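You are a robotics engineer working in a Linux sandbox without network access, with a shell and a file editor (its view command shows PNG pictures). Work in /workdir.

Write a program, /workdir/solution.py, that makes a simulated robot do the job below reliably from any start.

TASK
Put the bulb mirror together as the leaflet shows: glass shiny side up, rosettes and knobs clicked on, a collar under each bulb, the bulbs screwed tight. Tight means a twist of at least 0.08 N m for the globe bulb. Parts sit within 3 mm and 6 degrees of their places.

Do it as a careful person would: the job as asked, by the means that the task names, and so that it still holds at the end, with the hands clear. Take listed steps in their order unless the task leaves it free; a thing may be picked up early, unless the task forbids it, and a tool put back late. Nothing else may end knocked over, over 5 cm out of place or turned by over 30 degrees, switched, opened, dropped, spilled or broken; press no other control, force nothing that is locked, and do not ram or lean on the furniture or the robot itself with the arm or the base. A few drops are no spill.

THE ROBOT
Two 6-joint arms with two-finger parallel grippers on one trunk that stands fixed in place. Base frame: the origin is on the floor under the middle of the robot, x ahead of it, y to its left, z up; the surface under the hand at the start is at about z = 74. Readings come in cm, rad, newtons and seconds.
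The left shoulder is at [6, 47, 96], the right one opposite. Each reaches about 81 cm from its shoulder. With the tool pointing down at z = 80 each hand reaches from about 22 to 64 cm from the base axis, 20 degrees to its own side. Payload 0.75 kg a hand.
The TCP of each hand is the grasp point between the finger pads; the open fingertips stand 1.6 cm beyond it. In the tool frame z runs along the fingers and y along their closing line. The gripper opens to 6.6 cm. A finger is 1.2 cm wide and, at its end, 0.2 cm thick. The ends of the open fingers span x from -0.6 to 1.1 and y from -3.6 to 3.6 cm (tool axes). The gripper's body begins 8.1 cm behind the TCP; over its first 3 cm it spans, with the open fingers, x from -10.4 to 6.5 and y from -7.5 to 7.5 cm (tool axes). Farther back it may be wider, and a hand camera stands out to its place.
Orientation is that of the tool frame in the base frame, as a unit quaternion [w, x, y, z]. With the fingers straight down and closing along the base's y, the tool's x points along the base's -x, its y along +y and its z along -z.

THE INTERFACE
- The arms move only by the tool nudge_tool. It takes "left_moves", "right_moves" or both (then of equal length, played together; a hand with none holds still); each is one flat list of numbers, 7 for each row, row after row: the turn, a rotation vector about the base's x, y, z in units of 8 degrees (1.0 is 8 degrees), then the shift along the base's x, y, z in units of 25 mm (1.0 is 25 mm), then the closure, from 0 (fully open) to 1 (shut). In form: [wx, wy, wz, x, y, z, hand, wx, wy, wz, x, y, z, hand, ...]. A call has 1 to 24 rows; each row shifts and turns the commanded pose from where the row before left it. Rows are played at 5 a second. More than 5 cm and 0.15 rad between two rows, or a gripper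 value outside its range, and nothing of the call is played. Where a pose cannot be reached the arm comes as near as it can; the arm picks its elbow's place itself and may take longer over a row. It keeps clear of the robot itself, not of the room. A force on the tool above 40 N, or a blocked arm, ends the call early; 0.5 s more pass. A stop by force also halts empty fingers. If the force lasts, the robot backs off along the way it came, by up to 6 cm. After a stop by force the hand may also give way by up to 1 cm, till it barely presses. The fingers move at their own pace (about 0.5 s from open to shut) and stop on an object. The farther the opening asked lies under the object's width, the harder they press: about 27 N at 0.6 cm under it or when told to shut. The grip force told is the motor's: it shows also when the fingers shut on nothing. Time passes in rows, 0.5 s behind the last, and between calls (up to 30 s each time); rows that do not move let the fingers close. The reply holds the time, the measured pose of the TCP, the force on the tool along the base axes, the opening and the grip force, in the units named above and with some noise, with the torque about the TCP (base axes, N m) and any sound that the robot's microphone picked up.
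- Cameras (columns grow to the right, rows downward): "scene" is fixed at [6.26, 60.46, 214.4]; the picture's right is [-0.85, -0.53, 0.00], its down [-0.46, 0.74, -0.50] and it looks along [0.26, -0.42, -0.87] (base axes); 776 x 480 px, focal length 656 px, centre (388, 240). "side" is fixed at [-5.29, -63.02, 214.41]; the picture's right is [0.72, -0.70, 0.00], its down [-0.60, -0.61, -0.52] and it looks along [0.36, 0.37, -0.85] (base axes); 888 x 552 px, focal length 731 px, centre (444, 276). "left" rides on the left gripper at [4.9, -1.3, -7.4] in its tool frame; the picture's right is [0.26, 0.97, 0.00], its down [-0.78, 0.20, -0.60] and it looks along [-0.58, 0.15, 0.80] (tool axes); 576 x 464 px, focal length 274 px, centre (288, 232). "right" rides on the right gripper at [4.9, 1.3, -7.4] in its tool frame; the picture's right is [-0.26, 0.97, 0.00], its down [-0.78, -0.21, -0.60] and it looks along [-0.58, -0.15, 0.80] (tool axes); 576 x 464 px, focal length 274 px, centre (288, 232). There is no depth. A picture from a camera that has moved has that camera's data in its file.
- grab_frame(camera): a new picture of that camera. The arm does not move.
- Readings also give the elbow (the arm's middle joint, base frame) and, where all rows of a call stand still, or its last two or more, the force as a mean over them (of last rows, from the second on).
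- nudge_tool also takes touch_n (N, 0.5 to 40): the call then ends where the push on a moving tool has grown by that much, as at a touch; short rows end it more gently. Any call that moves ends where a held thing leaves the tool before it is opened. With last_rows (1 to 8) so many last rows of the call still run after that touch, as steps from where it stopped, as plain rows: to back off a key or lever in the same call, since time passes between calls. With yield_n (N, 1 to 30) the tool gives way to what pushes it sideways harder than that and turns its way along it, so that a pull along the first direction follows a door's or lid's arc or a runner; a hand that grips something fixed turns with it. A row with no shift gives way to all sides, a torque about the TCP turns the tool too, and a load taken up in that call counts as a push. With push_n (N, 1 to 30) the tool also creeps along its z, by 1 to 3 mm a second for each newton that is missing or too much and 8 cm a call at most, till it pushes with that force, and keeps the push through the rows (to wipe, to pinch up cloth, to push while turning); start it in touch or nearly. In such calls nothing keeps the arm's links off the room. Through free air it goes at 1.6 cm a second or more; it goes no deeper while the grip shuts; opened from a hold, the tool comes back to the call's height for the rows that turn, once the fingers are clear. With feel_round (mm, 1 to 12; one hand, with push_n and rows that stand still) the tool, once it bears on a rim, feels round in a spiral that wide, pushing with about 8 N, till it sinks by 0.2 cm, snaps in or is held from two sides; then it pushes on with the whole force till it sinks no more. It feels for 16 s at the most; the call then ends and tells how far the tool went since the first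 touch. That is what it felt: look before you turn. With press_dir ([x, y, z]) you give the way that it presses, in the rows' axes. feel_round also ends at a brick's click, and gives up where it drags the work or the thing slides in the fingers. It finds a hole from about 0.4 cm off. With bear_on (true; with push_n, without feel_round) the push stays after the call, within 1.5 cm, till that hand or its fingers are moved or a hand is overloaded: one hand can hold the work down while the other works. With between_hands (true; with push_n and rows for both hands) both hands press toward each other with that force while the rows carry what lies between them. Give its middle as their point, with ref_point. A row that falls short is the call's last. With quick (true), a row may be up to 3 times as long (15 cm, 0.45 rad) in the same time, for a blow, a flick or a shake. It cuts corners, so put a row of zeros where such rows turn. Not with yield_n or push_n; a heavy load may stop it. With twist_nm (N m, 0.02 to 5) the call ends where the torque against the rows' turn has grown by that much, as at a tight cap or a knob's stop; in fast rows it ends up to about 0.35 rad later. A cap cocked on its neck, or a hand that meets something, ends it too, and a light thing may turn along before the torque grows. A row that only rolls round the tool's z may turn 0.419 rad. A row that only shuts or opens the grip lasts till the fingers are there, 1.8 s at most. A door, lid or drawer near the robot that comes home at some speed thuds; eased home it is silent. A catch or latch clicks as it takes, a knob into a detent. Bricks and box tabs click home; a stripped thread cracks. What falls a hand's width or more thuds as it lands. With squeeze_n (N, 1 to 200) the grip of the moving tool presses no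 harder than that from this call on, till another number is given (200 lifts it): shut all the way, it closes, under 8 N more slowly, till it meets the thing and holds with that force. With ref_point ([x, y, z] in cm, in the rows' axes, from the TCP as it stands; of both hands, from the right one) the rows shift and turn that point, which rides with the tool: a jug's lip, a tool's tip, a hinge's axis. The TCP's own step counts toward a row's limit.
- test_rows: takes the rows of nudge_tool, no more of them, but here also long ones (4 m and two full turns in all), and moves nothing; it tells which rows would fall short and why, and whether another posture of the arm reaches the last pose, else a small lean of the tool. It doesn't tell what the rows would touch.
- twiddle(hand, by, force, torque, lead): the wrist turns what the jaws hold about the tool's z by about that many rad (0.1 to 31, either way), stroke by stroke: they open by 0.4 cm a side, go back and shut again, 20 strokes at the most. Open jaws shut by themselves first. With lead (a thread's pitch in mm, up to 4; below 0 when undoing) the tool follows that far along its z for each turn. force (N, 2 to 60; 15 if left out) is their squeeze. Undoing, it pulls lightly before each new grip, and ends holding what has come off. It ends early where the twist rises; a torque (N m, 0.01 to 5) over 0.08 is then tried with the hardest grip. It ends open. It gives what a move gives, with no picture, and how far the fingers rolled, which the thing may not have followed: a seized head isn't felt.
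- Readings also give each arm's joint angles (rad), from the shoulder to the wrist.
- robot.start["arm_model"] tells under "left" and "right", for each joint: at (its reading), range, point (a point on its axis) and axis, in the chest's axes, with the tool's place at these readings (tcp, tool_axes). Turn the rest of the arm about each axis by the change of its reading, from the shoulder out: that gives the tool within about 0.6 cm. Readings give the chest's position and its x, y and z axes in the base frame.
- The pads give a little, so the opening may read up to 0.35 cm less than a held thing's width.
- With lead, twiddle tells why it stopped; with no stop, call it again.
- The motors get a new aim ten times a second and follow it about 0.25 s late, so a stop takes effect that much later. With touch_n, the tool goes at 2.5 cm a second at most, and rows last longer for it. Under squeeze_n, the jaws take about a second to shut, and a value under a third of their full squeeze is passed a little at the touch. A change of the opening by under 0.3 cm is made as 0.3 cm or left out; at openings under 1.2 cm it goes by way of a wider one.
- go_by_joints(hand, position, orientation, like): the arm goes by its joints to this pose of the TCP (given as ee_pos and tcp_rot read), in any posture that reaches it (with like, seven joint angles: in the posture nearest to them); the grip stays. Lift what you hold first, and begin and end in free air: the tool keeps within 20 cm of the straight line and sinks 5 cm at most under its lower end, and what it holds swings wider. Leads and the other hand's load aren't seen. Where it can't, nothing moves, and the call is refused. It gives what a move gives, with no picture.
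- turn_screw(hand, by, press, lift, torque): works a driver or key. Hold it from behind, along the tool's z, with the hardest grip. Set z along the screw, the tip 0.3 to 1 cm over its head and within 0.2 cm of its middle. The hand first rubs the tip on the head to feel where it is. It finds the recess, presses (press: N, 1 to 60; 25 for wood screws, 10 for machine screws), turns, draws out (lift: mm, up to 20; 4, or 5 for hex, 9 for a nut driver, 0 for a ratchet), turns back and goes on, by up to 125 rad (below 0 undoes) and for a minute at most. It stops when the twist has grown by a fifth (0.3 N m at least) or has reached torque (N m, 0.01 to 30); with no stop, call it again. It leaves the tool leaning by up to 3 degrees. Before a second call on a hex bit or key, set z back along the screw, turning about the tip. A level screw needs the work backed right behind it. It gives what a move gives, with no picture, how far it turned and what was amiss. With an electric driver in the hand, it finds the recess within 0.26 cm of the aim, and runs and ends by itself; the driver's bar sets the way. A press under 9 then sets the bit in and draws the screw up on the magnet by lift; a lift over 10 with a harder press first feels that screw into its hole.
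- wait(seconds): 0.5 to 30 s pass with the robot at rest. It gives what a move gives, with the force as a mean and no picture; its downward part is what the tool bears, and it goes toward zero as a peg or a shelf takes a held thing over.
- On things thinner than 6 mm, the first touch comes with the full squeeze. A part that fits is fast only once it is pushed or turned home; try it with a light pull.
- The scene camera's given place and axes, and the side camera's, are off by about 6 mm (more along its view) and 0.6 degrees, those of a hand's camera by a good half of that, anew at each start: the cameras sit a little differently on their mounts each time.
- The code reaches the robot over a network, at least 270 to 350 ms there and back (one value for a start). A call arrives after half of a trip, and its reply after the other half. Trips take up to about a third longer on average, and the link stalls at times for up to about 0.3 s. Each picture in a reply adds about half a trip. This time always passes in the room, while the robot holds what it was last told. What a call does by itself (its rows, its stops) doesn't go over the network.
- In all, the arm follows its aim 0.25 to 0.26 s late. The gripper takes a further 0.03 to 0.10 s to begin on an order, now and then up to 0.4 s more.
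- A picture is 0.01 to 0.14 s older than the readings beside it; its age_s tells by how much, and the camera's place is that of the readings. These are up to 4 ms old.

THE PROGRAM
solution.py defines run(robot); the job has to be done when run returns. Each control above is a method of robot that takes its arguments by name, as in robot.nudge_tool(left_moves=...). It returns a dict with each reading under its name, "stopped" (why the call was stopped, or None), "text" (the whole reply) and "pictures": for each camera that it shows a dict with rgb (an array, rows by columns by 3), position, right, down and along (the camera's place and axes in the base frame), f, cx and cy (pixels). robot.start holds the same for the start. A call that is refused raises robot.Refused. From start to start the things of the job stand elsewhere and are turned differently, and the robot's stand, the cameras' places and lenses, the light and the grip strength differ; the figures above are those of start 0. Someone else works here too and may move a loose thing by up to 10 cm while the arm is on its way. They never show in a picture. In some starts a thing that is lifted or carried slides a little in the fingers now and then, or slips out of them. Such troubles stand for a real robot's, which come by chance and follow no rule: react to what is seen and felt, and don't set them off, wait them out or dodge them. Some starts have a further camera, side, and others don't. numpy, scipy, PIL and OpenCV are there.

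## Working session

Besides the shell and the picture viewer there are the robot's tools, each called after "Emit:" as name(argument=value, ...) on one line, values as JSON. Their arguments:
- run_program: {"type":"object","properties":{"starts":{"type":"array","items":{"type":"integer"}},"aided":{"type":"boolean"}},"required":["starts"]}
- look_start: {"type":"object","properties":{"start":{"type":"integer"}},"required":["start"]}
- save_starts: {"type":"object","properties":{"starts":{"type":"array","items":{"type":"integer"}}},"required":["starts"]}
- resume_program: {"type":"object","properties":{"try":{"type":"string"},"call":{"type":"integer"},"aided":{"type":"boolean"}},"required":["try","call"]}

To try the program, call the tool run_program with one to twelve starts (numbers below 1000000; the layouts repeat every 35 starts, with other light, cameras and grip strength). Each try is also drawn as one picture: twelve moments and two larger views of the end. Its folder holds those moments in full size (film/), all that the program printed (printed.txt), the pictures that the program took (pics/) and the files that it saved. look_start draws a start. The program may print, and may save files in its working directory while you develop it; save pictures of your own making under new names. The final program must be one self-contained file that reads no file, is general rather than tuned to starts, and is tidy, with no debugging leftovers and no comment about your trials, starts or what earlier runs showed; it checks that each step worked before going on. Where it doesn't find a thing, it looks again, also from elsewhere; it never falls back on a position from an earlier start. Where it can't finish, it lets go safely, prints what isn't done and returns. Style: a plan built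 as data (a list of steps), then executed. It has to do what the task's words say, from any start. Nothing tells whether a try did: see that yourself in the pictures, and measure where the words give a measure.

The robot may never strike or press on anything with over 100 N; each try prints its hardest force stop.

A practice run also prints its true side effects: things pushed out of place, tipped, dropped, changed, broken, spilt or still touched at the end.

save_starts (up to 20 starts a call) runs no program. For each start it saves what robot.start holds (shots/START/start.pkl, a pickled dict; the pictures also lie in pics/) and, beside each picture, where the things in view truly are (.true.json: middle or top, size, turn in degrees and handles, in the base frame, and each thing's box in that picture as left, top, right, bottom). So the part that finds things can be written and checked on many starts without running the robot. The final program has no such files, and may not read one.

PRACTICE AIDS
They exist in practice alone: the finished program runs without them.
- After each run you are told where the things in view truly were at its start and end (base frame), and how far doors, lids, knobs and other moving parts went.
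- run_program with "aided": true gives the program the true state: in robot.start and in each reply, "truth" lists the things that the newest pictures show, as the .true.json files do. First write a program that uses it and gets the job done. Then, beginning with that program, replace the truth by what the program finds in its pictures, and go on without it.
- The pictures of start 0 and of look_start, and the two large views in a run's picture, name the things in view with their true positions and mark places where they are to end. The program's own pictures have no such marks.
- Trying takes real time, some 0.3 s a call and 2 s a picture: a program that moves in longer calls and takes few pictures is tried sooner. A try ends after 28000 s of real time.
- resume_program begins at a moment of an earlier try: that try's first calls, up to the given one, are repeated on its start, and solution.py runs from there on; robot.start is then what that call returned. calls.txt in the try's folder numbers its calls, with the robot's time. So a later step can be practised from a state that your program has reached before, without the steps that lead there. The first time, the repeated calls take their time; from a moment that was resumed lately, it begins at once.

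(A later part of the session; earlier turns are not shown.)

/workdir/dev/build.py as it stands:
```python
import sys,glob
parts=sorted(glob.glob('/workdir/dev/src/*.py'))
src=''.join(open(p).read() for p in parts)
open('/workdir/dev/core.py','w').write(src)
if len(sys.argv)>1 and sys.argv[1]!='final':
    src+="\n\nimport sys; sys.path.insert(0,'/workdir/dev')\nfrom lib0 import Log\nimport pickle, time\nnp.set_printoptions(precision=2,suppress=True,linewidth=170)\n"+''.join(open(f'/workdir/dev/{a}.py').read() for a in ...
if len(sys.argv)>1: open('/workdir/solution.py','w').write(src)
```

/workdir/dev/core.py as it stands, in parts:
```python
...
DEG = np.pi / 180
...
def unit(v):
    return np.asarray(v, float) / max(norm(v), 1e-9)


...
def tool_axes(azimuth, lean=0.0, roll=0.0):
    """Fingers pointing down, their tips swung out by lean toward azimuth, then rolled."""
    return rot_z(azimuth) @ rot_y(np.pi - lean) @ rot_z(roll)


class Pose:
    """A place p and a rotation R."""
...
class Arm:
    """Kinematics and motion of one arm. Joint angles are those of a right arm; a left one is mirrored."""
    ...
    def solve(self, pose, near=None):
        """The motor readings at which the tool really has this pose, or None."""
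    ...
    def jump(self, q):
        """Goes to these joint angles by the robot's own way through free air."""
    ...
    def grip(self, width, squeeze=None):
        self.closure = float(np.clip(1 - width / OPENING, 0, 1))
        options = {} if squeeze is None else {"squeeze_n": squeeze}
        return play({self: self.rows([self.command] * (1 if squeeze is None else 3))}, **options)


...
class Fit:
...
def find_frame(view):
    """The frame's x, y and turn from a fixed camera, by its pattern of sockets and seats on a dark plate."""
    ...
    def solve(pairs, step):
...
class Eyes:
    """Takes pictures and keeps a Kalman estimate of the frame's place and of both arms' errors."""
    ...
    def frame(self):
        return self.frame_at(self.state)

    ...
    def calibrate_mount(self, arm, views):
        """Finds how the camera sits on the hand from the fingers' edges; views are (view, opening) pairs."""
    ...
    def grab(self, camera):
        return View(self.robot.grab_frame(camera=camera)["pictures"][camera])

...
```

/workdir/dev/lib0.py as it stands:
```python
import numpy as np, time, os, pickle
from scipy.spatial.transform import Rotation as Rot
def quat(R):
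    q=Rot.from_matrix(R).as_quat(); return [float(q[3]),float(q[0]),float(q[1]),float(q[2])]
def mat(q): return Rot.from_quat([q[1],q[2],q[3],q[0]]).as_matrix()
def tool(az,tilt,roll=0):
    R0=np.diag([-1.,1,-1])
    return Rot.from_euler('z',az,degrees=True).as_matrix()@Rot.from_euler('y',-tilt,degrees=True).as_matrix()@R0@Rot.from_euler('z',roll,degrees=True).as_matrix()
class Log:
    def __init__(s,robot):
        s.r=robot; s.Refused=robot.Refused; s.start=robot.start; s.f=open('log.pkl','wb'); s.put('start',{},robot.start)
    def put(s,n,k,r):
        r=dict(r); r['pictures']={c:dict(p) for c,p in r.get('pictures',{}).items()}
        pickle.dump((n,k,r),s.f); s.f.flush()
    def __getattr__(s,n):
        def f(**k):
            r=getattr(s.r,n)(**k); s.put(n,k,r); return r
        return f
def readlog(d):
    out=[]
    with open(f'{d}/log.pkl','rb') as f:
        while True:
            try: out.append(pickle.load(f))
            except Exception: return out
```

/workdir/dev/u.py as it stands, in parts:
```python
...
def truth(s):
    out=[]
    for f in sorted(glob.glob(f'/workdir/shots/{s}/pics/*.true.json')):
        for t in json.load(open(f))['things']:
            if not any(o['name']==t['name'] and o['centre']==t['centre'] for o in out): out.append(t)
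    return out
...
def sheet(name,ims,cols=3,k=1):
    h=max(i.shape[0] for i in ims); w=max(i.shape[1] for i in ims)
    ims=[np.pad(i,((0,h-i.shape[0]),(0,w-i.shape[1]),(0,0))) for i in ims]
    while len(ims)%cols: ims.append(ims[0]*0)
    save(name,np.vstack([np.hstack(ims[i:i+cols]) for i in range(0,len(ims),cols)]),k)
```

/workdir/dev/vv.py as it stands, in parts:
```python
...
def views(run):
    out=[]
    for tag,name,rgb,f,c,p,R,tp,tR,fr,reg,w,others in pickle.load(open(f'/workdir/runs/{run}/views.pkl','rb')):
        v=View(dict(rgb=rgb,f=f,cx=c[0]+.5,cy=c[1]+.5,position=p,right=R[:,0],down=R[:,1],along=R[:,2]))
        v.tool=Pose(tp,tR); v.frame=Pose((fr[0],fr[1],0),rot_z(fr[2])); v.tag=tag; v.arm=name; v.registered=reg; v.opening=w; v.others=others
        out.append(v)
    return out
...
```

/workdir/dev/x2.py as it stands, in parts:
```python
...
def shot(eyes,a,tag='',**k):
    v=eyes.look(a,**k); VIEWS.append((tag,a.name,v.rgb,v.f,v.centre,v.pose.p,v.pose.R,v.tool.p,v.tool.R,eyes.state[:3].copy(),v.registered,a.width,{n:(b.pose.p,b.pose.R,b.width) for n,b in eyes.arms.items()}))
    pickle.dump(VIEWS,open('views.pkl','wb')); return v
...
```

View /workdir/v/lay0.png

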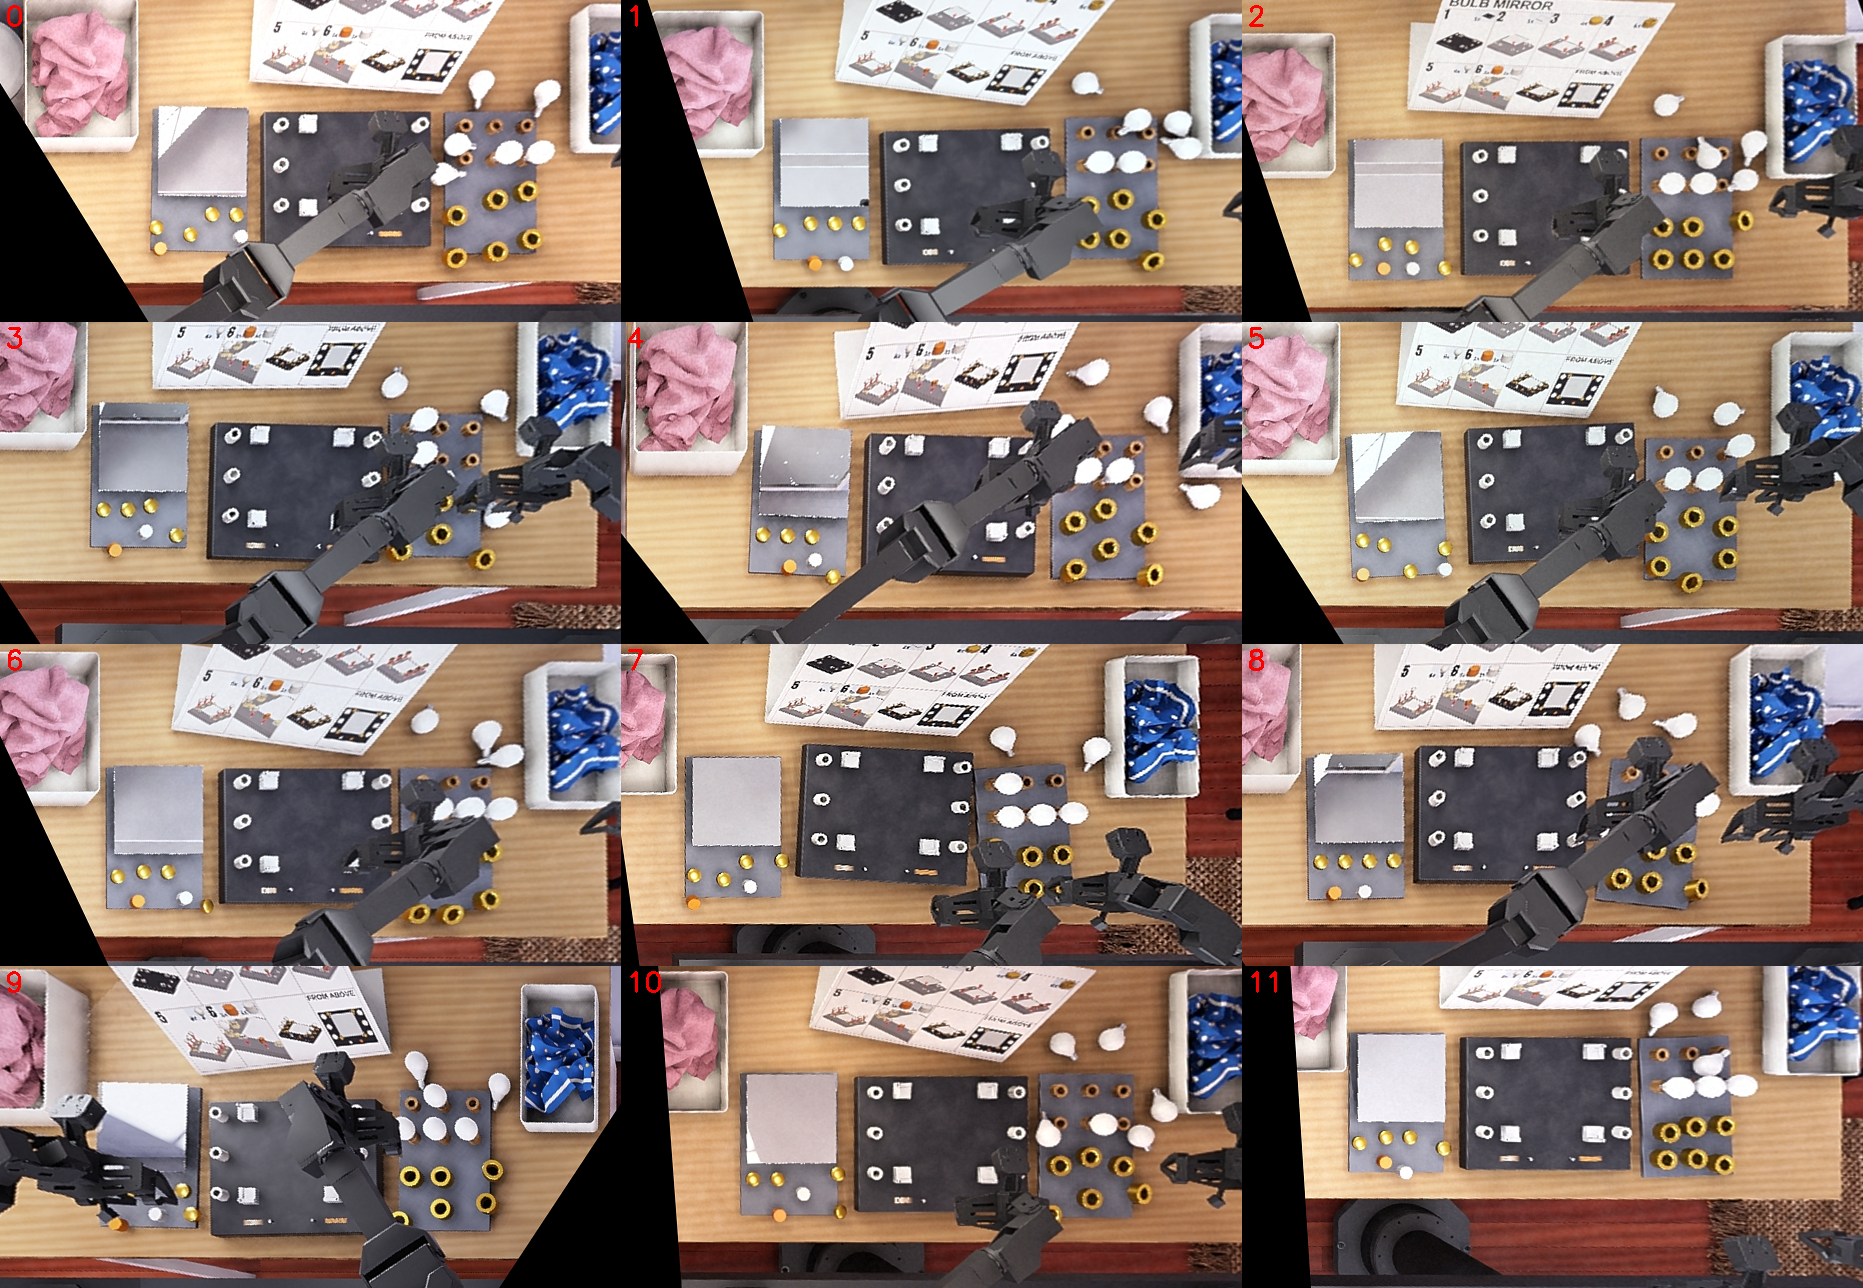

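```bash
cd /workdir/dev; python3 -c "
from u import *
for s in range(35):
    T=truth(s); f=[t for t in T if 'frame' in t['name']][0]; g=[t for t in T if 'glass' in t['name']][0]
    B=[t for t in T if 'globe' in t['name']]; C=[t for t in T if 'collar' in t['name']]
    print(s,'F %.0f %.0f'%tuple(f['centre'][:2]),'G %.0f %.0f %.0f t%d'%(*g['centre'][:2],(g['yaw']+45)%90-45,g['tilt']),'C%d x%.0f-%.0f y%.0f..%.0f'%(len(C),min(c['centre'][0] for c in C),max(c['centre'][0] for c in C),min(c['centre'][1] for c in C),max(c['centre'][1] for c in C)),[c['tilt'] for c in C if c['tilt']>2],'B%d'%len(B),' '.join('(%.0f,%.0f,%.1f|%d)'%(*b['centre'],b['tilt']) for b in B if b['tilt']>2))
"
```

```text
0 F 45 -5 G 51 26 -1 t0 C6 x28-43 y-45..-29 [17] B6 (52,-30,76.5|71) (65,-34,75.7|71) (63,-48,76.0|81) (46,-27,76.2|89)
1 F 43 -5 G 50 26 0 t0 C6 x29-42 y-46..-31 [22] B6 (67,-32,75.7|71) (58,-40,77.2|94) (58,-52,75.7|71) (54,-52,75.7|71)
2 F 40 4 G 46 36 0 t0 C6 x29-37 y-39..-21 [16] B6 (63,-24,75.7|71) (52,-30,76.6|73) (53,-41,75.7|71) (45,-38,76.6|103)
3 F 48 9 G 57 42 0 t0 C6 x34-46 y-32..-14 [15] B6 (72,-13,75.7|71) (66,-35,75.7|71) (51,-21,76.5|71) (44,-34,75.7|71)
4 F 45 0 G 51 32 -2 t0 C6 x30-44 y-43..-26 [16] B6 (62,-23,76.2|61) (73,-29,75.7|71) (64,-45,75.7|71) (47,-53,75.7|71)
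5 F 48 4 G 51 37 3 t0 C6 x29-43 y-34..-19 [20] B6 (68,-20,75.7|71) (66,-35,75.7|71)
6 F 45 4 G 50 36 0 t0 C6 x28-42 y-35..-20 [17, 15] B6 (66,-36,75.7|71) (62,-38,75.7|71) (71,-22,75.7|71)
7 F 48 14 G 50 46 0 t0 C6 x30-40 y-24..-10 [] B6 (63,-12,75.7|71) (61,-32,75.7|71)
8 F 47 16 G 50 46 1 t0 C6 x31-40 y-27..-10 [20] B6 (62,-4,75.7|71) (71,-12,75.7|71) (66,-22,75.7|71) (44,-6,76.0|81)
9 F 43 4 G 51 37 -1 t0 C6 x31-42 y-38..-19 [18] B6 (64,-22,75.7|71) (60,-39,75.7|71)
10 F 45 4 G 50 36 0 t0 C6 x30-42 y-38..-19 [19] B6 (66,-22,75.7|71) (68,-33,75.7|71) (53,-42,75.7|71) (48,-18,76.5|71) (46,-38,76.3|61)
11 F 55 4 G 60 36 0 t0 C6 x42-50 y-35..-22 [] B6 (64,-32,77.1|94) (74,-21,75.7|71) (77,-32,75.7|71)
12 F 51 -1 G 57 31 -3 t0 C6 x34-46 y-40..-25 [] B6 (73,-42,75.7|71) (63,-29,77.1|93) (62,-36,76.5|71)
13 F 45 -6 G 54 27 -1 t0 C6 x31-42 y-48..-28 [18] B6 (68,-48,75.7|71) (71,-45,75.7|71)
14 F 46 0 G 50 31 0 t0 C6 x29-40 y-43..-26 [16] B6 (68,-35,75.7|71) (50,-21,76.0|81) (69,-23,75.7|71) (45,-28,76.5|71)
15 F 48 5 G 51 36 -2 t0 C6 x30-41 y-36..-19 [] B6 (70,-23,75.7|71) (56,-40,76.0|81) (66,-36,75.7|71) (44,-23,76.5|71) (48,-43,75.7|71)
16 F 50 1 G 56 31 0 t0 C6 x33-46 y-39..-24 [15] B6 (72,-26,75.7|71) (74,-40,75.7|71) (59,-48,75.7|71) (53,-20,75.7|71) (52,-38,76.5|71)
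17 F 42 -2 G 50 31 0 t0 C6 x30-41 y-43..-26 [17] B6 (66,-31,75.7|71) (67,-24,75.7|71) (47,-44,76.0|81)
18 F 41 15 G 50 47 2 t0 C6 x29-41 y-28..-7 [17, 17] B6 (70,-14,75.7|71) (65,-26,75.7|71)
19 F 54 -5 G 60 26 0 t0 C6 x39-51 y-47..-29 [16] B6 (66,-39,76.5|71) (76,-41,75.7|71) (68,-47,76.0|81)
20 F 45 4 G 50 36 0 t0 C6 x29-43 y-39..-18 [14] B6 (70,-39,75.7|71) (72,-25,75.7|71)
21 F 48 5 G 50 36 0 t0 C6 x29-42 y-34..-17 [15, 22] B6 (69,-26,75.7|71) (65,-35,75.7|71) (56,-16,76.0|81) (50,-40,75.7|71)
22 F 48 10 G 58 43 3 t0 C6 x35-46 y-30..-14 [] B6 (67,-16,75.7|71) (72,-32,75.7|71) (74,-20,75.7|71) (52,-36,75.7|71)
23 F 41 10 G 50 41 0 t0 C6 x29-43 y-30..-14 [17] B6 (66,-16,75.7|71) (66,-34,75.7|71) (56,-36,75.7|71)
24 F 44 5 G 50 36 0 t0 C6 x29-44 y-34..-19 [18] B6 (70,-27,75.7|71) (58,-15,75.7|71) (63,-27,75.7|71) (45,-28,76.5|71) (52,-43,75.7|71)
25 F 51 -1 G 56 31 0 t0 C6 x34-48 y-43..-24 [17, 14] B6 (75,-30,75.7|71) (63,-47,75.7|71)
26 F 46 4 G 57 36 0 t0 C6 x36-46 y-38..-21 [17] B6 (76,-33,75.7|71) (71,-21,75.7|71) (63,-39,76.0|81) (55,-44,75.7|71)
27 F 47 4 G 51 38 3 t0 C6 x29-43 y-38..-20 [14] B6 (68,-28,75.7|71) (56,-31,76.5|71)
28 F 52 0 G 55 31 -2 t0 C6 x39-47 y-42..-24 [] B6 (72,-22,75.7|71) (71,-29,75.7|71) (68,-40,75.7|71) (55,-49,75.7|71)
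29 F 55 10 G 61 42 -1 t0 C6 x40-53 y-34..-14 [16] B6 (69,-35,75.7|71) (77,-30,75.7|71)
30 F 45 5 G 50 36 0 t0 C6 x29-44 y-35..-19 [21, 20] B6 (65,-16,75.7|71) (64,-23,75.7|71) (68,-36,75.7|71) (57,-42,75.7|71)
31 F 47 -5 G 51 26 1 t0 C6 x30-41 y-49..-28 [19] B6 (64,-30,75.7|71) (63,-43,75.7|71) (48,-55,75.7|71)
32 F 44 5 G 50 36 0 t0 C6 x28-42 y-38..-18 [17, 17] B6 (65,-37,75.7|71)
33 F 45 4 G 54 38 3 t0 C6 x30-41 y-36..-18 [19] B6 (71,-29,75.7|71) (56,-24,76.5|72)
34 F 45 4 G 53 36 -1 t0 C6 x32-42 y-38..-18 [22] B6 (57,-40,76.0|81) (63,-23,76.0|81) (68,-30,75.7|71) (46,-19,77.1|93)
```

```bash
cd /workdir; cat > dev/x0.py <<'EOF'
def viewpoint(a,target,dist,az,lean,roll=0):
    for l in np.arange(lean,lean+50*DEG,4*DEG):
        R=tool_axes(az,l,roll); cam=np.asarray(target)-dist*(R@unit((-.42,.13*a.side,.9)))
        P=Pose(cam-R@np.array([4.9,-1.3*a.side,-7.4]),R); q=a.solve(P)
        if q is not None and q[2]>.6: return q
def setup(robot,sides=('left','right')):
    arms={n:Arm(robot,n) for n in ('left','right')}
    eyes=Eyes(robot,arms); eyes.covers=lambda v:[]
    for a in arms.values():
        a.jump(a.solve(Pose((48,56*a.side,108),tool_axes(0,55*DEG))))
        vs=[]
        for w in (6.6,3.4):
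            a.grip(w); vs.append((eyes.grab(a.name),a.width))
        ok=eyes.calibrate_mount(a,vs)
        a.grip(6.6)
    eyes.state[:3]=find_frame(eyes.grab('scene'))
    F=eyes.frame
    for a in arms.values():
        if a.name in sides:
            out=[]
            for u,v,z,az,lean,roll in ((-10,2,102,0,0,0),(-10,4,92,0,-10,0),(-10,10,92,-50,10,0),(-6,16,90,-70,20,0),(8,12,90,-30,10,-90),(-12,-2,88,-30,15,80)):
                p=eyes.frame((u,v*a.side,z)); R=tool_axes(az*DEG*a.side,lean*DEG,-roll*DEG*a.side)
                for k in range(30):
                    q=a.solve(Pose(p,R))
                    if q is not None and q[2]>.6: break
                    p=p+unit((a.shoulder-p)*[1,1,0])
                a.jump(q); view=shot(eyes,a,'cal'); out.append(view.registered)
            print(a.name,out)
        a.jump(a.solve(Pose((25,55*a.side,105),tool_axes(0))))
    return arms,eyes
EOF
cat > dev/x8.py <<'EOF'
def e_survey(robot):
    arms,eyes=setup(robot); F=eyes.frame
    for n,L in (('left',((-9,32,24,-10,0),(-9,30,22,-70,0),(5,32,32,0,0),(5,30,28,-60,0))),('right',((-8,-33,26,0,0),(-8,-31,24,60,0),(6,-36,28,-25,0),(6,-33,28,45,0),(20,-36,28,-10,5),(20,-33,28,30,10)))):
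        a=arms[n]
        for u,v,d,az,lean in L:
            q=viewpoint(a,F((u,v,75)),d,az*DEG,lean*DEG)
            try: a.jump(q); v=shot(eyes,a,'survey'); print(v.registered,end=' ')
            except Exception as e: print('ERR',str(e)[:80])
        a.jump(a.solve(Pose((25,55*a.side,105),tool_axes(0))))
    pickle.dump((eyes.state,eyes.spread),open('state.pkl','wb'))
    eyes.grab('scene')
class Any(dict):
    def __missing__(s,k): return s['*']
EXP=Any({'*':e_survey})
EOF
python3 dev/build.py x0 x2 x8
```

```text
(no output)
```

Emit:
run_program(starts=[350,351,352,354,358,359,360,361,365,366,370,384])

```text
start 350: the program ran to its end; ended at 89 s after 62 calls; force stops 0; side effects: none; picture: runs/014_start350/film.png
truly, at the start (base frame, cm): bulb mirror frame middle [45.3, -5.1, 76.8], turned -90.0 degrees; square looking glass middle [51.3, 26.0, 76.8], turned -91.0 degrees; bulb collar middle [37.4, -28.8, 75.9], turned -65.0 degrees; bulb collar middle [40.8, -37.5, 75.9], turned -90.0 degrees; bulb collar middle [42.6, -44.1, 75.9], turned -21.0 degrees; bulb collar middle [28.5, -28.8, 75.6], turned 130.0 degrees; bulb collar middle [29.6, -37.5, 75.9], turned 6.0 degrees; bulb collar middle [32.3, -45.0, 75.9], turned 160.0 degrees; globe bulb middle [52.5, -30.1, 76.5], turned -165.0 degrees; globe bulb middle [64.8, -34.5, 75.7], turned -179.0 degrees; globe bulb middle [62.6, -48.1, 76.0], turned 160.0 degrees; globe bulb middle [46.4, -27.2, 76.2], turned -97.0 degrees; globe bulb middle [49.8, -37.5, 78.6], turned -90.0 degrees; globe bulb middle [49.8, -44.1, 78.6], turned -90.0 degrees; corner rosette middle [35.3, 35.7, 75.5], turned -166.0 degrees; corner rosette middle [33.8, 28.3, 75.5], turned -169.0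 degrees
truly, at the end (base frame, cm): bulb mirror frame middle [45.3, -5.1, 76.8], turned -90.0 degrees; square looking glass middle [51.3, 26.0, 76.8], turned -91.0 degrees; bulb collar middle [37.4, -28.8, 75.9], turned -65.0 degrees; bulb collar middle [40.8, -37.5, 75.9], turned -90.0 degrees; bulb collar middle [42.6, -44.1, 75.9], turned -21.0 degrees; bulb collar middle [28.5, -28.8, 75.6], turned 130.0 degrees; bulb collar middle [29.6, -37.5, 75.9], turned 6.0 degrees; bulb collar middle [32.3, -45.0, 75.9], turned 160.0 degrees; globe bulb middle [52.5, -30.1, 76.5], turned -165.0 degrees; globe bulb middle [64.8, -34.5, 75.7], turned -179.0 degrees; globe bulb middle [62.6, -48.1, 76.0], turned 160.0 degrees; globe bulb middle [46.4, -27.2, 76.2], turned -97.0 degrees; globe bulb middle [49.8, -37.5, 78.6], turned -90.0 degrees; globe bulb middle [49.8, -44.1, 78.6], turned -90.0 degrees; corner rosette middle [35.3, 35.7, 75.5], turned -166.0 degrees; corner rosette middle [33.8, 28.3, 75.5], turned -169.0 degrees
left [307, 245, 337, 433, 454, 294]
right [329, 312, 288, 375, 461, 382]
0 318 90 174 0 0 52 60 0 0

start 351: the program ran to its end; ended at 86 s after 62 calls; force stops 0; side effects: none; picture: runs/014_start351/film.png
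truly, at the start (base frame, cm): bulb mirror frame middle [43.0, -4.7, 76.8], turned -89.0 degrees; square looking glass middle [50.5, 26.3, 76.8], turned -90.0 degrees; bulb collar middle [40.8, -30.9, 75.9], turned -90.0 degrees; bulb collar middle [42.3, -38.3, 75.9], turned 90.0 degrees; bulb collar middle [37.9, -45.6, 75.9], turned -157.0 degrees; bulb collar middle [33.8, -30.9, 75.9], turned -90.0 degrees; bulb collar middle [33.8, -37.5, 75.9], turned -90.0 degrees; bulb collar middle [29.1, -44.8, 75.8], turned 43.0 degrees; globe bulb middle [67.2, -32.0, 75.7], turned -107.0 degrees; globe bulb middle [58.5, -40.1, 77.2], turned -54.0 degrees; globe bulb middle [58.0, -51.6, 75.7], turned -134.0 degrees; globe bulb middle [49.8, -30.9, 78.6], turned -90.0 degrees; globe bulb middle [49.8, -37.5, 78.6], turned -90.0 degrees; globe bulb middle [54.0, -51.5, 75.7], turned -163.0 degrees; corner rosette middle [35.9, 35.7, 75.5], turned -66.0 degrees; corner rosette middle [37.4, 28.9, 75.5], turned -90.0 degrees
truly, at the end (base frame, cm): bulb mirror frame middle [43.0, -4.7, 76.8], turned -89.0 degrees; square looking glass middle [50.5, 26.3, 76.8], turned -90.0 degrees; bulb collar middle [40.8, -30.9, 75.9], turned -90.0 degrees; bulb collar middle [42.3, -38.3, 75.9], turned 90.0 degrees; bulb collar middle [37.9, -45.6, 75.9], turned -157.0 degrees; bulb collar middle [33.8, -30.9, 75.9], turned -90.0 degrees; bulb collar middle [33.8, -37.5, 75.9], turned -90.0 degrees; bulb collar middle [29.1, -44.8, 75.8], turned 43.0 degrees; globe bulb middle [67.2, -32.0, 75.7], turned -107.0 degrees; globe bulb middle [58.5, -40.1, 77.2], turned -54.0 degrees; globe bulb middle [58.0, -51.6, 75.7], turned -134.0 degrees; globe bulb middle [49.8, -30.9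, 78.6], turned -90.0 degrees; globe bulb middle [49.8, -37.5, 78.6], turned -90.0 degrees; globe bulb middle [54.0, -51.5, 75.7], turned -163.0 degrees; corner rosette middle [35.9, 35.7, 75.5], turned -66.0 degrees; corner rosette middle [37.4, 28.9, 75.5], turned -90.0 degrees
left [0, 0, 0, 0, 0, 0]
right [0, 0, 0, 0, 0, 0]
0 0 0 0 0 0 0 0 0 0

start 352: the program ran to its end; ended at 89 s after 62 calls; force stops 0; side effects: none; picture: runs/014_start352/film.png
truly, at the start (base frame, cm): bulb mirror frame middle [40.0, 4.3, 76.8], turned -90.0 degrees; square looking glass middle [45.5, 36.3, 76.8], turned -90.0 degrees; bulb collar middle [35.8, -20.9, 75.9], turned -90.0 degrees; bulb collar middle [35.8, -27.5, 75.9], turned -90.0 degrees; bulb collar middle [37.1, -38.7, 75.6], turned -104.0 degrees; bulb collar middle [28.8, -20.9, 75.9], turned -90.0 degrees; bulb collar middle [28.8, -27.5, 75.9], turned -90.0 degrees; bulb collar middle [28.8, -34.1, 75.9], turned -90.0 degrees; globe bulb middle [63.0, -23.5, 75.7], turned -65.0 degrees; globe bulb middle [52.1, -30.5, 76.6], turned -23.0 degrees; globe bulb middle [52.8, -41.0, 75.7], turned 173.0 degrees; globe bulb middle [44.8, -20.9, 78.6], turned -90.0 degrees; globe bulb middle [44.8, -27.5, 78.6], turned -90.0 degrees; globe bulb middle [45.3, -37.8, 76.6], turned -65.0 degrees; corner rosette middle [28.9, 45.4, 75.5], turned -139.0 degrees; corner rosette middle [32.4, 38.9, 75.5], turned -90.0 degrees
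truly, at the end (base frame, cm): bulb mirror frame middle [40.0, 4.3, 76.8], turned -90.0 degrees; square looking glass middle [45.5, 36.3, 76.8], turned -90.0 degrees; bulb collar middle [35.8, -20.9, 75.9], turned -90.0 degrees; bulb collar middle [35.8, -27.5, 75.9], turned -90.0 degrees; bulb collar middle [37.1, -38.7, 75.6], turned -104.0 degrees; bulb collar middle [28.8, -20.9, 75.9], turned -90.0 degrees; bulb collar middle [28.8, -27.5, 75.9], turned -90.0 degrees; bulb collar middle [28.8, -34.1, 75.9], turned -90.0 degrees; globe bulb middle [63.0, -23.5, 75.7], turned -65.0 degrees; globe bulb middle [52.1, -30.5, 76.6], turned -23.0 degrees; globe bulb middle [52.8, -41.0, 75.7], turned 173.0 degrees; globe bulb middle [44.8, -20.9, 78.6], turned -90.0 degrees; globe bulb middle [44.8, -27.5, 78.6], turned -90.0 degrees; globe bulb middle [45.3, -37.8, 76.6], turned -65.0 degrees; corner rosette middle [28.9, 45.4, 75.5], turned -139.0 degrees; corner rosette middle [32.4, 38.9, 75.5], turned -90.0 degrees
left [335, 277, 344, 440, 489, 336]
right [294, 249, 299, 388, 446, 401]
50 338 114 178 0 237 52 62 0 0

start 354: the program ran to its end; ended at 91 s after 62 calls; force stops 0; side effects: none; picture: runs/014_start354/film.png
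truly, at the start (base frame, cm): bulb mirror frame middle [44.7, 0.4, 76.8], turned -92.0 degrees; square looking glass middle [51.4, 31.7, 76.8], turned -92.0 degrees; bulb collar middle [40.8, -25.9, 75.9], turned -90.0 degrees; bulb collar middle [43.5, -32.4, 75.9], turned -88.0 degrees; bulb collar middle [38.5, -41.3, 75.9], turned 13.0 degrees; bulb collar middle [30.7, -26.1, 75.9], turned 1.0 degrees; bulb collar middle [35.1, -33.0, 75.9], turned 173.0 degrees; bulb collar middle [29.7, -42.8, 75.6], turned -133.0 degrees; globe bulb middle [62.2, -22.9, 76.2], turned -1.0 degrees; globe bulb middle [73.3, -29.1, 75.7], turned -177.0 degrees; globe bulb middle [64.0, -44.8, 75.7], turned -140.0 degrees; globe bulb middle [49.8, -25.9, 78.6], turned -90.0 degrees; globe bulb middle [49.8, -32.5, 78.6], turned -90.0 degrees; globe bulb middle [47.4, -52.9, 75.7], turned 55.0 degrees; corner rosette middle [38.7, 40.2, 75.5], turned -92.0 degrees; corner rosette middle [38.4, 34.9, 75.5], turned -92.0 degrees
truly, at the end (base frame, cm): bulb mirror frame middle [44.7, 0.4, 76.8], turned -92.0 degrees; square looking glass middle [51.4, 31.7, 76.8], turned -92.0 degrees; bulb collar middle [40.8, -25.9, 75.9], turned -90.0 degrees; bulb collar middle [43.5, -32.4, 75.9], turned -88.0 degrees; bulb collar middle [38.5, -41.3, 75.9], turned 13.0 degrees; bulb collar middle [30.7, -26.1, 75.9], turned 1.0 degrees; bulb collar middle [35.1, -33.0, 75.9], turned 173.0 degrees; bulb collar middle [29.7, -42.8, 75.6], turned -133.0 degrees; globe bulb middle [62.2, -22.9, 76.2], turned -1.0 degrees; globe bulb middle [73.3, -29.1, 75.7], turned -177.0 degrees; globe bulb middle [64.0, -44.8, 75.7], turned -140.0 degrees; globe bulb middle [49.8, -25.9, 78.6],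 turned -90.0 degrees; globe bulb middle [49.8, -32.5, 78.6], turned -90.0 degrees; globe bulb middle [47.4, -52.9, 75.7], turned 55.0 degrees; corner rosette middle [38.7, 40.2, 75.5], turned -92.0 degrees; corner rosette middle [38.4, 34.9, 75.5], turned -92.0 degrees
left [302, 310, 302, 352, 486, 383]
right [306, 257, 298, 375, 442, 405]
0 333 137 110 0 227 54 62 0 0

start 358: the program ran to its end; ended at 87 s after 62 calls; force stops 0; side effects: none; picture: runs/014_start358/film.png
truly, at the start (base frame, cm): bulb mirror frame middle [46.7, 15.6, 76.8], turned -90.0 degrees; square looking glass middle [50.0, 46.3, 76.8], turned -89.0 degrees; bulb collar middle [39.7, -10.8, 75.9], turned -96.0 degrees; bulb collar middle [38.9, -17.3, 75.9], turned -96.0 degrees; bulb collar middle [38.2, -23.9, 75.9], turned -96.0 degrees; bulb collar middle [32.7, -10.0, 75.9], turned -96.0 degrees; bulb collar middle [32.0, -16.6, 75.9], turned -96.0 degrees; bulb collar middle [30.6, -27.0, 75.8], turned -65.0 degrees; globe bulb middle [62.5, -4.1, 75.7], turned 13.0 degrees; globe bulb middle [71.1, -12.2, 75.7], turned 16.0 degrees; globe bulb middle [66.2, -22.1, 75.7], turned 72.0 degrees; globe bulb middle [44.2, -6.4, 76.0], turned 113.0 degrees; globe bulb middle [47.9, -18.4, 78.6], turned -96.0 degrees; globe bulb middle [47.1, -24.9, 78.6], turned -96.0 degrees; corner rosette middle [36.8, 54.0, 75.5], turned -89.0 degrees; corner rosette middle [36.8, 48.7, 75.5], turned -89.0 degrees
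truly, at the end (base frame, cm): bulb mirror frame middle [46.7, 15.6, 76.8], turned -90.0 degrees; square looking glass middle [50.0, 46.3, 76.8], turned -89.0 degrees; bulb collar middle [39.7, -10.8, 75.9], turned -96.0 degrees; bulb collar middle [38.9, -17.3, 75.9], turned -96.0 degrees; bulb collar middle [38.2, -23.9, 75.9], turned -96.0 degrees; bulb collar middle [32.7, -10.0, 75.9], turned -96.0 degrees; bulb collar middle [32.0, -16.6, 75.9], turned -96.0 degrees; bulb collar middle [30.6, -27.0, 75.8], turned -65.0 degrees; globe bulb middle [62.5, -4.1, 75.7], turned 13.0 degrees; globe bulb middle [71.1, -12.2, 75.7], turned 16.0 degrees; globe bulb middle [66.2, -22.1, 75.7], turned 72.0 degrees; globe bulb middle [44.2, -6.4, 76.0], turned 113.0 degrees; globe bulb middle [47.9, -18.4, 78.6], turned -96.0 degrees; globe bulb middle [47.1, -24.9, 78.6], turned -96.0 degrees; corner rosette middle [36.8, 54.0, 75.5], turned -89.0 degrees; corner rosette middle [36.8, 48.7, 75.5], turned -89.0 degrees
left [325, 299, 312, 396, 460, 380]
right [242, 245, 288, 410, 342, 184]
0 332 141 173 0 237 38 66 0 0

start 359: the program ran to its end; ended at 88 s after 62 calls; force stops 0; side effects: none; picture: runs/014_start359/film.png
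truly, at the start (base frame, cm): bulb mirror frame middle [42.6, 4.0, 76.8], turned -89.0 degrees; square looking glass middle [51.0, 36.6, 76.8], turned -91.0 degrees; bulb collar middle [40.8, -20.9, 75.9], turned -90.0 degrees; bulb collar middle [40.8, -27.5, 75.9], turned -90.0 degrees; bulb collar middle [42.4, -38.3, 75.7], turned 115.0 degrees; bulb collar middle [31.0, -18.6, 75.9], turned 19.0 degrees; bulb collar middle [33.8, -27.5, 75.9], turned -90.0 degrees; bulb collar middle [35.1, -37.3, 75.9], turned -103.0 degrees; globe bulb middle [64.2, -22.0, 75.7], turned -169.0 degrees; globe bulb middle [56.8, -27.5, 78.6], turned -90.0 degrees; globe bulb middle [59.6, -39.4, 75.7], turned 162.0 degrees; globe bulb middle [49.8, -20.9, 78.6], turned -90.0 degrees; globe bulb middle [49.8, -27.5, 78.6], turned -90.0 degrees; globe bulb middle [49.8, -34.1, 78.6], turned -90.0 degrees; corner rosette middle [38.0, 44.8, 75.5], turned -91.0 degrees; corner rosette middle [37.9, 39.5, 75.5], turned -91.0 degrees
truly, at the end (base frame, cm): bulb mirror frame middle [42.6, 4.0, 76.8], turned -89.0 degrees; square looking glass middle [51.0, 36.6, 76.8], turned -91.0 degrees; bulb collar middle [40.8, -20.9, 75.9], turned -90.0 degrees; bulb collar middle [40.8, -27.5, 75.9], turned -90.0 degrees; bulb collar middle [42.4, -38.3, 75.7], turned 115.0 degrees; bulb collar middle [31.0, -18.6, 75.9], turned 19.0 degrees; bulb collar middle [33.8, -27.5, 75.9], turned -90.0 degrees; bulb collar middle [35.1, -37.3, 75.9], turned -103.0 degrees; globe bulb middle [64.2, -22.0, 75.7], turned -169.0 degrees; globe bulb middle [56.8, -27.5, 78.6], turned -90.0 degrees; globe bulb middle [59.6, -39.4, 75.7], turned 162.0 degrees; globe bulb middle [49.8, -20.9, 78.6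], turned -90.0 degrees; globe bulb middle [49.8, -27.5, 78.6], turned -90.0 degrees; globe bulb middle [49.8, -34.1, 78.6], turned -90.0 degrees; corner rosette middle [38.0, 44.8, 75.5], turned -91.0 degrees; corner rosette middle [37.9, 39.5, 75.5], turned -91.0 degrees
left [307, 270, 345, 441, 460, 377]
right [301, 309, 267, 326, 466, 412]
41 342 143 174 54 203 69 44 0 0

start 360: the program ran to its end; ended at 85 s after 62 calls; force stops 0; side effects: none; picture: runs/014_start360/film.png
truly, at the start (base frame, cm): bulb mirror frame middle [45.0, 4.3, 76.8], turned -90.0 degrees; square looking glass middle [50.5, 36.3, 76.8], turned -90.0 degrees; bulb collar middle [40.4, -20.7, 75.9], turned -91.0 degrees; bulb collar middle [42.2, -27.0, 75.9], turned 35.0 degrees; bulb collar middle [40.2, -33.9, 75.9], turned -91.0 degrees; bulb collar middle [30.0, -18.7, 75.9], turned -8.0 degrees; bulb collar middle [33.3, -27.3, 75.9], turned -91.0 degrees; bulb collar middle [34.4, -38.0, 75.7], turned 168.0 degrees; globe bulb middle [65.5, -22.4, 75.7], turned -131.0 degrees; globe bulb middle [68.2, -32.8, 75.7], turned -48.0 degrees; globe bulb middle [53.4, -42.5, 75.7], turned 172.0 degrees; globe bulb middle [48.2, -17.8, 76.5], turned 3.0 degrees; globe bulb middle [49.3, -27.4, 78.6], turned -91.0 degrees; globe bulb middle [45.8, -38.3, 76.3], turned -119.0 degrees; corner rosette middle [37.4, 44.2, 75.5], turned -90.0 degrees; corner rosette middle [37.4, 38.9, 75.5], turned -90.0 degrees
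truly, at the end (base frame, cm): bulb mirror frame middle [45.0, 4.3, 76.8], turned -90.0 degrees; square looking glass middle [50.5, 36.3, 76.8], turned -90.0 degrees; bulb collar middle [40.4, -20.7, 75.9], turned -91.0 degrees; bulb collar middle [42.2, -27.0, 75.9], turned 35.0 degrees; bulb collar middle [40.2, -33.9, 75.9], turned -91.0 degrees; bulb collar middle [30.0, -18.7, 75.9], turned -8.0 degrees; bulb collar middle [33.3, -27.3, 75.9], turned -91.0 degrees; bulb collar middle [34.4, -38.0, 75.7], turned 168.0 degrees; globe bulb middle [65.5, -22.4, 75.7], turned -131.0 degrees; globe bulb middle [68.2, -32.8, 75.7], turned -48.0 degrees; globe bulb middle [53.4, -42.5, 75.7], turned 172.0 degrees; globe bulb middle [48.2, -17.8, 76.5], turned 3.0 degrees; globe bulb middle [49.3, -27.4, 78.6], turned -91.0 degrees; globe bulb middle [45.8, -38.3, 76.3], turned -119.0 degrees; corner rosette middle [37.4, 44.2, 75.5], turned -90.0 degrees; corner rosette middle [37.4, 38.9, 75.5], turned -90.0 degrees
left [296, 264, 332, 420, 481, 350]
right [301, 273, 291, 379, 459, 386]
41 333 119 178 0 230 54 68 0 0

start 361: the program ran to its end; ended at 84 s after 62 calls; force stops 0; side effects: none; picture: runs/014_start361/film.png
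truly, at the start (base frame, cm): bulb mirror frame middle [55.0, 4.3, 76.8], turned -90.0 degrees; square looking glass middle [60.5, 36.3, 76.8], turned -90.0 degrees; bulb collar middle [48.7, -22.4, 75.9], turned 91.0 degrees; bulb collar middle [50.0, -28.1, 75.9], turned -88.0 degrees; bulb collar middle [50.3, -34.7, 75.9], turned -88.0 degrees; bulb collar middle [42.8, -21.7, 75.9], turned -88.0 degrees; bulb collar middle [43.0, -28.3, 75.9], turned -88.0 degrees; bulb collar middle [41.8, -34.4, 75.9], turned 6.0 degrees; globe bulb middle [64.4, -31.4, 77.1], turned 129.0 degrees; globe bulb middle [73.5, -20.8, 75.7], turned 162.0 degrees; globe bulb middle [77.2, -31.7, 75.7], turned -44.0 degrees; globe bulb middle [58.8, -21.1, 78.6], turned -88.0 degrees; globe bulb middle [59.0, -27.7, 78.6], turned -88.0 degrees; globe bulb middle [59.3, -34.3, 78.6], turned -88.0 degrees; corner rosette middle [46.1, 44.8, 75.5], turned -9.0 degrees; corner rosette middle [47.4, 38.9, 75.5], turned -90.0 degrees
truly, at the end (base frame, cm): bulb mirror frame middle [55.0, 4.3, 76.8], turned -90.0 degrees; square looking glass middle [60.5, 36.3, 76.8], turned -90.0 degrees; bulb collar middle [48.7, -22.4, 75.9], turned 91.0 degrees; bulb collar middle [50.0, -28.1, 75.9], turned -88.0 degrees; bulb collar middle [50.3, -34.7, 75.9], turned -88.0 degrees; bulb collar middle [42.8, -21.7, 75.9], turned -88.0 degrees; bulb collar middle [43.0, -28.3, 75.9], turned -88.0 degrees; bulb collar middle [41.8, -34.4, 75.9], turned 6.0 degrees; globe bulb middle [64.4, -31.4, 77.1], turned 129.0 degrees; globe bulb middle [73.5, -20.8, 75.7], turned 162.0 degrees; globe bulb middle [77.2, -31.7, 75.7], turned -44.0 degrees; globe bulb middle [58.8, -21.1, 78.6], turned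 -88.0 degrees; globe bulb middle [59.0, -27.7, 78.6], turned -88.0 degrees; globe bulb middle [59.3, -34.3, 78.6], turned -88.0 degrees; corner rosette middle [46.1, 44.8, 75.5], turned -9.0 degrees; corner rosette middle [47.4, 38.9, 75.5], turned -90.0 degrees
left [290, 266, 308, 385, 422, 356]
right [288, 240, 321, 433, 367, 319]
0 337 133 151 0 259 54 65 0 0

start 365: the program ran to its end; ended at 89 s after 62 calls; force stops 0; side effects: none; picture: runs/014_start365/film.png
truly, at the start (base frame, cm): bulb mirror frame middle [48.0, 5.3, 76.8], turned -87.0 degrees; square looking glass middle [51.5, 36.4, 76.8], turned -92.0 degrees; bulb collar middle [39.1, -18.8, 75.9], turned 43.0 degrees; bulb collar middle [40.8, -27.5, 75.9], turned -90.0 degrees; bulb collar middle [40.8, -34.1, 75.9], turned -90.0 degrees; bulb collar middle [29.7, -20.6, 75.9], turned -62.0 degrees; bulb collar middle [33.8, -27.5, 75.9], turned -90.0 degrees; bulb collar middle [33.5, -36.0, 75.9], turned -24.0 degrees; globe bulb middle [69.8, -23.2, 75.7], turned -21.0 degrees; globe bulb middle [55.9, -40.2, 76.0], turned 83.0 degrees; globe bulb middle [66.1, -36.4, 75.7], turned -180.0 degrees; globe bulb middle [44.0, -23.0, 76.5], turned -144.0 degrees; globe bulb middle [49.8, -27.5, 78.6], turned -90.0 degrees; globe bulb middle [47.8, -42.6, 75.7], turned 140.0 degrees; corner rosette middle [32.6, 45.0, 75.5], turned -1.0 degrees; corner rosette middle [39.2, 44.0, 75.5], turned -152.0 degrees
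truly, at the end (base frame, cm): bulb mirror frame middle [48.0, 5.3, 76.8], turned -87.0 degrees; square looking glass middle [51.5, 36.4, 76.8], turned -92.0 degrees; bulb collar middle [39.1, -18.8, 75.9], turned 43.0 degrees; bulb collar middle [40.8, -27.5, 75.9], turned -90.0 degrees; bulb collar middle [40.8, -34.1, 75.9], turned -90.0 degrees; bulb collar middle [29.7, -20.6, 75.9], turned -62.0 degrees; bulb collar middle [33.8, -27.5, 75.9], turned -90.0 degrees; bulb collar middle [33.5, -36.0, 75.9], turned -24.0 degrees; globe bulb middle [69.8, -23.2, 75.7], turned -21.0 degrees; globe bulb middle [55.9, -40.2, 76.0], turned 83.0 degrees; globe bulb middle [66.1, -36.4, 75.7], turned -180.0 degrees; globe bulb middle [44.0, -23.0, 76.5], turned -144.0 degrees; globe bulb middle [49.8, -27.5, 78.6], turned -90.0 degrees; globe bulb middle [47.8, -42.6, 75.7], turned 140.0 degrees; corner rosette middle [32.6, 45.0, 75.5], turned -1.0 degrees; corner rosette middle [39.2, 44.0, 75.5], turned -152.0 degrees
left [295, 250, 363, 451, 463, 357]
right [283, 252, 276, 347, 408, 321]
54 338 130 172 0 214 68 57 0 0

start 366: the program ran to its end; ended at 93 s after 62 calls; force stops 0; side effects: none; picture: runs/014_start366/film.png
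truly, at the start (base frame, cm): bulb mirror frame middle [50.2, 0.9, 76.8], turned -91.0 degrees; square looking glass middle [55.5, 31.3, 76.8], turned -90.0 degrees; bulb collar middle [45.8, -25.9, 75.9], turned -90.0 degrees; bulb collar middle [45.8, -32.5, 75.9], turned -90.0 degrees; bulb collar middle [40.1, -33.0, 75.9], turned 82.0 degrees; bulb collar middle [36.9, -24.0, 75.9], turned -31.0 degrees; bulb collar middle [33.2, -32.0, 75.6], turned 148.0 degrees; bulb collar middle [35.0, -39.3, 75.9], turned 159.0 degrees; globe bulb middle [71.5, -25.9, 75.7], turned 86.0 degrees; globe bulb middle [73.9, -39.8, 75.7], turned 51.0 degrees; globe bulb middle [59.4, -47.6, 75.7], turned -126.0 degrees; globe bulb middle [53.3, -20.3, 75.7], turned 102.0 degrees; globe bulb middle [54.8, -32.5, 78.6], turned -90.0 degrees; globe bulb middle [51.7, -38.2, 76.5], turned 72.0 degrees; corner rosette middle [42.4, 39.2, 75.5], turned -90.0 degrees; corner rosette middle [42.4, 33.9, 75.5], turned -90.0 degrees
truly, at the end (base frame, cm): bulb mirror frame middle [50.2, 0.9, 76.8], turned -91.0 degrees; square looking glass middle [55.5, 31.3, 76.8], turned -90.0 degrees; bulb collar middle [45.8, -25.9, 75.9], turned -90.0 degrees; bulb collar middle [45.8, -32.5, 75.9], turned -90.0 degrees; bulb collar middle [40.1, -33.0, 75.9], turned 82.0 degrees; bulb collar middle [36.9, -24.0, 75.9], turned -31.0 degrees; bulb collar middle [33.2, -32.0, 75.6], turned 148.0 degrees; bulb collar middle [35.0, -39.3, 75.9], turned 159.0 degrees; globe bulb middle [71.5, -25.9, 75.7], turned 86.0 degrees; globe bulb middle [73.9, -39.8, 75.7], turned 51.0 degrees; globe bulb middle [59.4, -47.6, 75.7], turned -126.0 degrees; globe bulb middle [53.3, -20.3, 75.7], turned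 102.0 degrees; globe bulb middle [54.8, -32.5, 78.6], turned -90.0 degrees; globe bulb middle [51.7, -38.2, 76.5], turned 72.0 degrees; corner rosette middle [42.4, 39.2, 75.5], turned -90.0 degrees; corner rosette middle [42.4, 33.9, 75.5], turned -90.0 degrees
left [304, 291, 318, 385, 468, 333]
right [290, 256, 292, 365, 414, 401]
0 337 93 176 0 210 67 60 0 0

start 370: the program ran to its end; ended at 87 s after 62 calls; force stops 0; side effects: none; picture: runs/014_start370/film.png
truly, at the start (base frame, cm): bulb mirror frame middle [45.0, 4.3, 76.8], turned -90.0 degrees; square looking glass middle [50.5, 36.3, 76.8], turned -90.0 degrees; bulb collar middle [39.9, -18.1, 75.9], turned 135.0 degrees; bulb collar middle [41.5, -25.2, 75.9], turned 117.0 degrees; bulb collar middle [43.4, -35.6, 75.9], turned -118.0 degrees; bulb collar middle [33.4, -18.2, 75.9], turned -94.0 degrees; bulb collar middle [33.8, -27.5, 75.9], turned -90.0 degrees; bulb collar middle [29.4, -38.6, 75.6], turned 36.0 degrees; globe bulb middle [70.3, -39.0, 75.7], turned 1.0 degrees; globe bulb middle [71.5, -25.0, 75.7], turned -13.0 degrees; globe bulb middle [57.9, -24.9, 78.6], turned -99.0 degrees; globe bulb middle [49.8, -20.9, 78.6], turned -90.0 degrees; globe bulb middle [49.8, -27.5, 78.6], turned -90.0 degrees; globe bulb middle [49.8, -34.1, 78.6], turned -90.0 degrees; corner rosette middle [37.4, 44.2, 75.5], turned -90.0 degrees; corner rosette middle [37.4, 38.9, 75.5], turned -90.0 degrees
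truly, at the end (base frame, cm): bulb mirror frame middle [45.0, 4.3, 76.8], turned -90.0 degrees; square looking glass middle [50.5, 36.3, 76.8], turned -90.0 degrees; bulb collar middle [39.9, -18.1, 75.9], turned 135.0 degrees; bulb collar middle [41.5, -25.2, 75.9], turned 117.0 degrees; bulb collar middle [43.4, -35.6, 75.9], turned -118.0 degrees; bulb collar middle [33.4, -18.2, 75.9], turned -94.0 degrees; bulb collar middle [33.8, -27.5, 75.9], turned -90.0 degrees; bulb collar middle [29.4, -38.6, 75.6], turned 36.0 degrees; globe bulb middle [70.3, -39.0, 75.7], turned 1.0 degrees; globe bulb middle [71.5, -25.0, 75.7], turned -13.0 degrees; globe bulb middle [57.9, -24.9, 78.6], turned -99.0 degrees; globe bulb middle [49.8, -20.9, 78.6], turned -90.0 degrees; globe bulb middle [49.8, -27.5, 78.6], turned -90.0 degrees; globe bulb middle [49.8, -34.1, 78.6], turned -90.0 degrees; corner rosette middle [37.4, 44.2, 75.5], turned -90.0 degrees; corner rosette middle [37.4, 38.9, 75.5], turned -90.0 degrees
left [345, 276, 336, 435, 456, 362]
right [300, 261, 293, 392, 444, 341]
0 345 132 174 0 236 52 67 0 0

start 384: the program ran to its end; ended at 87 s after 62 calls; force stops 0; side effects: none; picture: runs/014_start384/film.png
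truly, at the start (base frame, cm): bulb mirror frame middle [45.0, 4.3, 76.8], turned -90.0 degrees; square looking glass middle [52.9, 36.4, 76.8], turned -91.0 degrees; bulb collar middle [38.8, -17.9, 75.9], turned 115.0 degrees; bulb collar middle [40.8, -27.5, 75.9], turned -90.0 degrees; bulb collar middle [42.0, -38.0, 75.8], turned -149.0 degrees; bulb collar middle [32.3, -17.9, 75.9], turned -13.0 degrees; bulb collar middle [33.8, -27.5, 75.9], turned -90.0 degrees; bulb collar middle [33.8, -34.1, 75.9], turned -90.0 degrees; globe bulb middle [57.4, -39.7, 76.0], turned 109.0 degrees; globe bulb middle [62.7, -23.1, 76.0], turned -154.0 degrees; globe bulb middle [67.9, -29.7, 75.7], turned 56.0 degrees; globe bulb middle [46.2, -19.1, 77.1], turned 144.0 degrees; globe bulb middle [49.8, -27.5, 78.6], turned -90.0 degrees; globe bulb middle [49.8, -34.1, 78.6], turned -90.0 degrees; corner rosette middle [40.7, 43.0, 75.5], turned 44.0 degrees; corner rosette middle [32.5, 38.9, 75.5], turned 22.0 degrees
truly, at the end (base frame, cm): bulb mirror frame middle [45.0, 4.3, 76.8], turned -90.0 degrees; square looking glass middle [52.9, 36.4, 76.8], turned -91.0 degrees; bulb collar middle [38.8, -17.9, 75.9], turned 115.0 degrees; bulb collar middle [40.8, -27.5, 75.9], turned -90.0 degrees; bulb collar middle [42.0, -38.0, 75.8], turned -149.0 degrees; bulb collar middle [32.3, -17.9, 75.9], turned -13.0 degrees; bulb collar middle [33.8, -27.5, 75.9], turned -90.0 degrees; bulb collar middle [33.8, -34.1, 75.9], turned -90.0 degrees; globe bulb middle [57.4, -39.7, 76.0], turned 109.0 degrees; globe bulb middle [62.7, -23.1, 76.0], turned -154.0 degrees; globe bulb middle [67.9, -29.7, 75.7], turned 56.0 degrees; globe bulb middle [46.2, -19.1, 77.1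], turned 144.0 degrees; globe bulb middle [49.8, -27.5, 78.6], turned -90.0 degrees; globe bulb middle [49.8, -34.1, 78.6], turned -90.0 degrees; corner rosette middle [40.7, 43.0, 75.5], turned 44.0 degrees; corner rosette middle [32.5, 38.9, 75.5], turned 22.0 degrees
left [336, 270, 330, 415, 469, 367]
right [307, 262, 308, 394, 465, 371]
0 344 133 174 0 247 45 72 0 0
```

```bash
cd /workdir/dev; python3 -c "
from vv import *
V=views('014_start351'); print(V[0].frame.p)
W=views('014_start365')
sheet('a',[V[0].rgb,V[1].rgb]+[w.rgb for w in W[12:]],4,.85)
"
```

```text
[ 56.3 -25.1   0. ]
```

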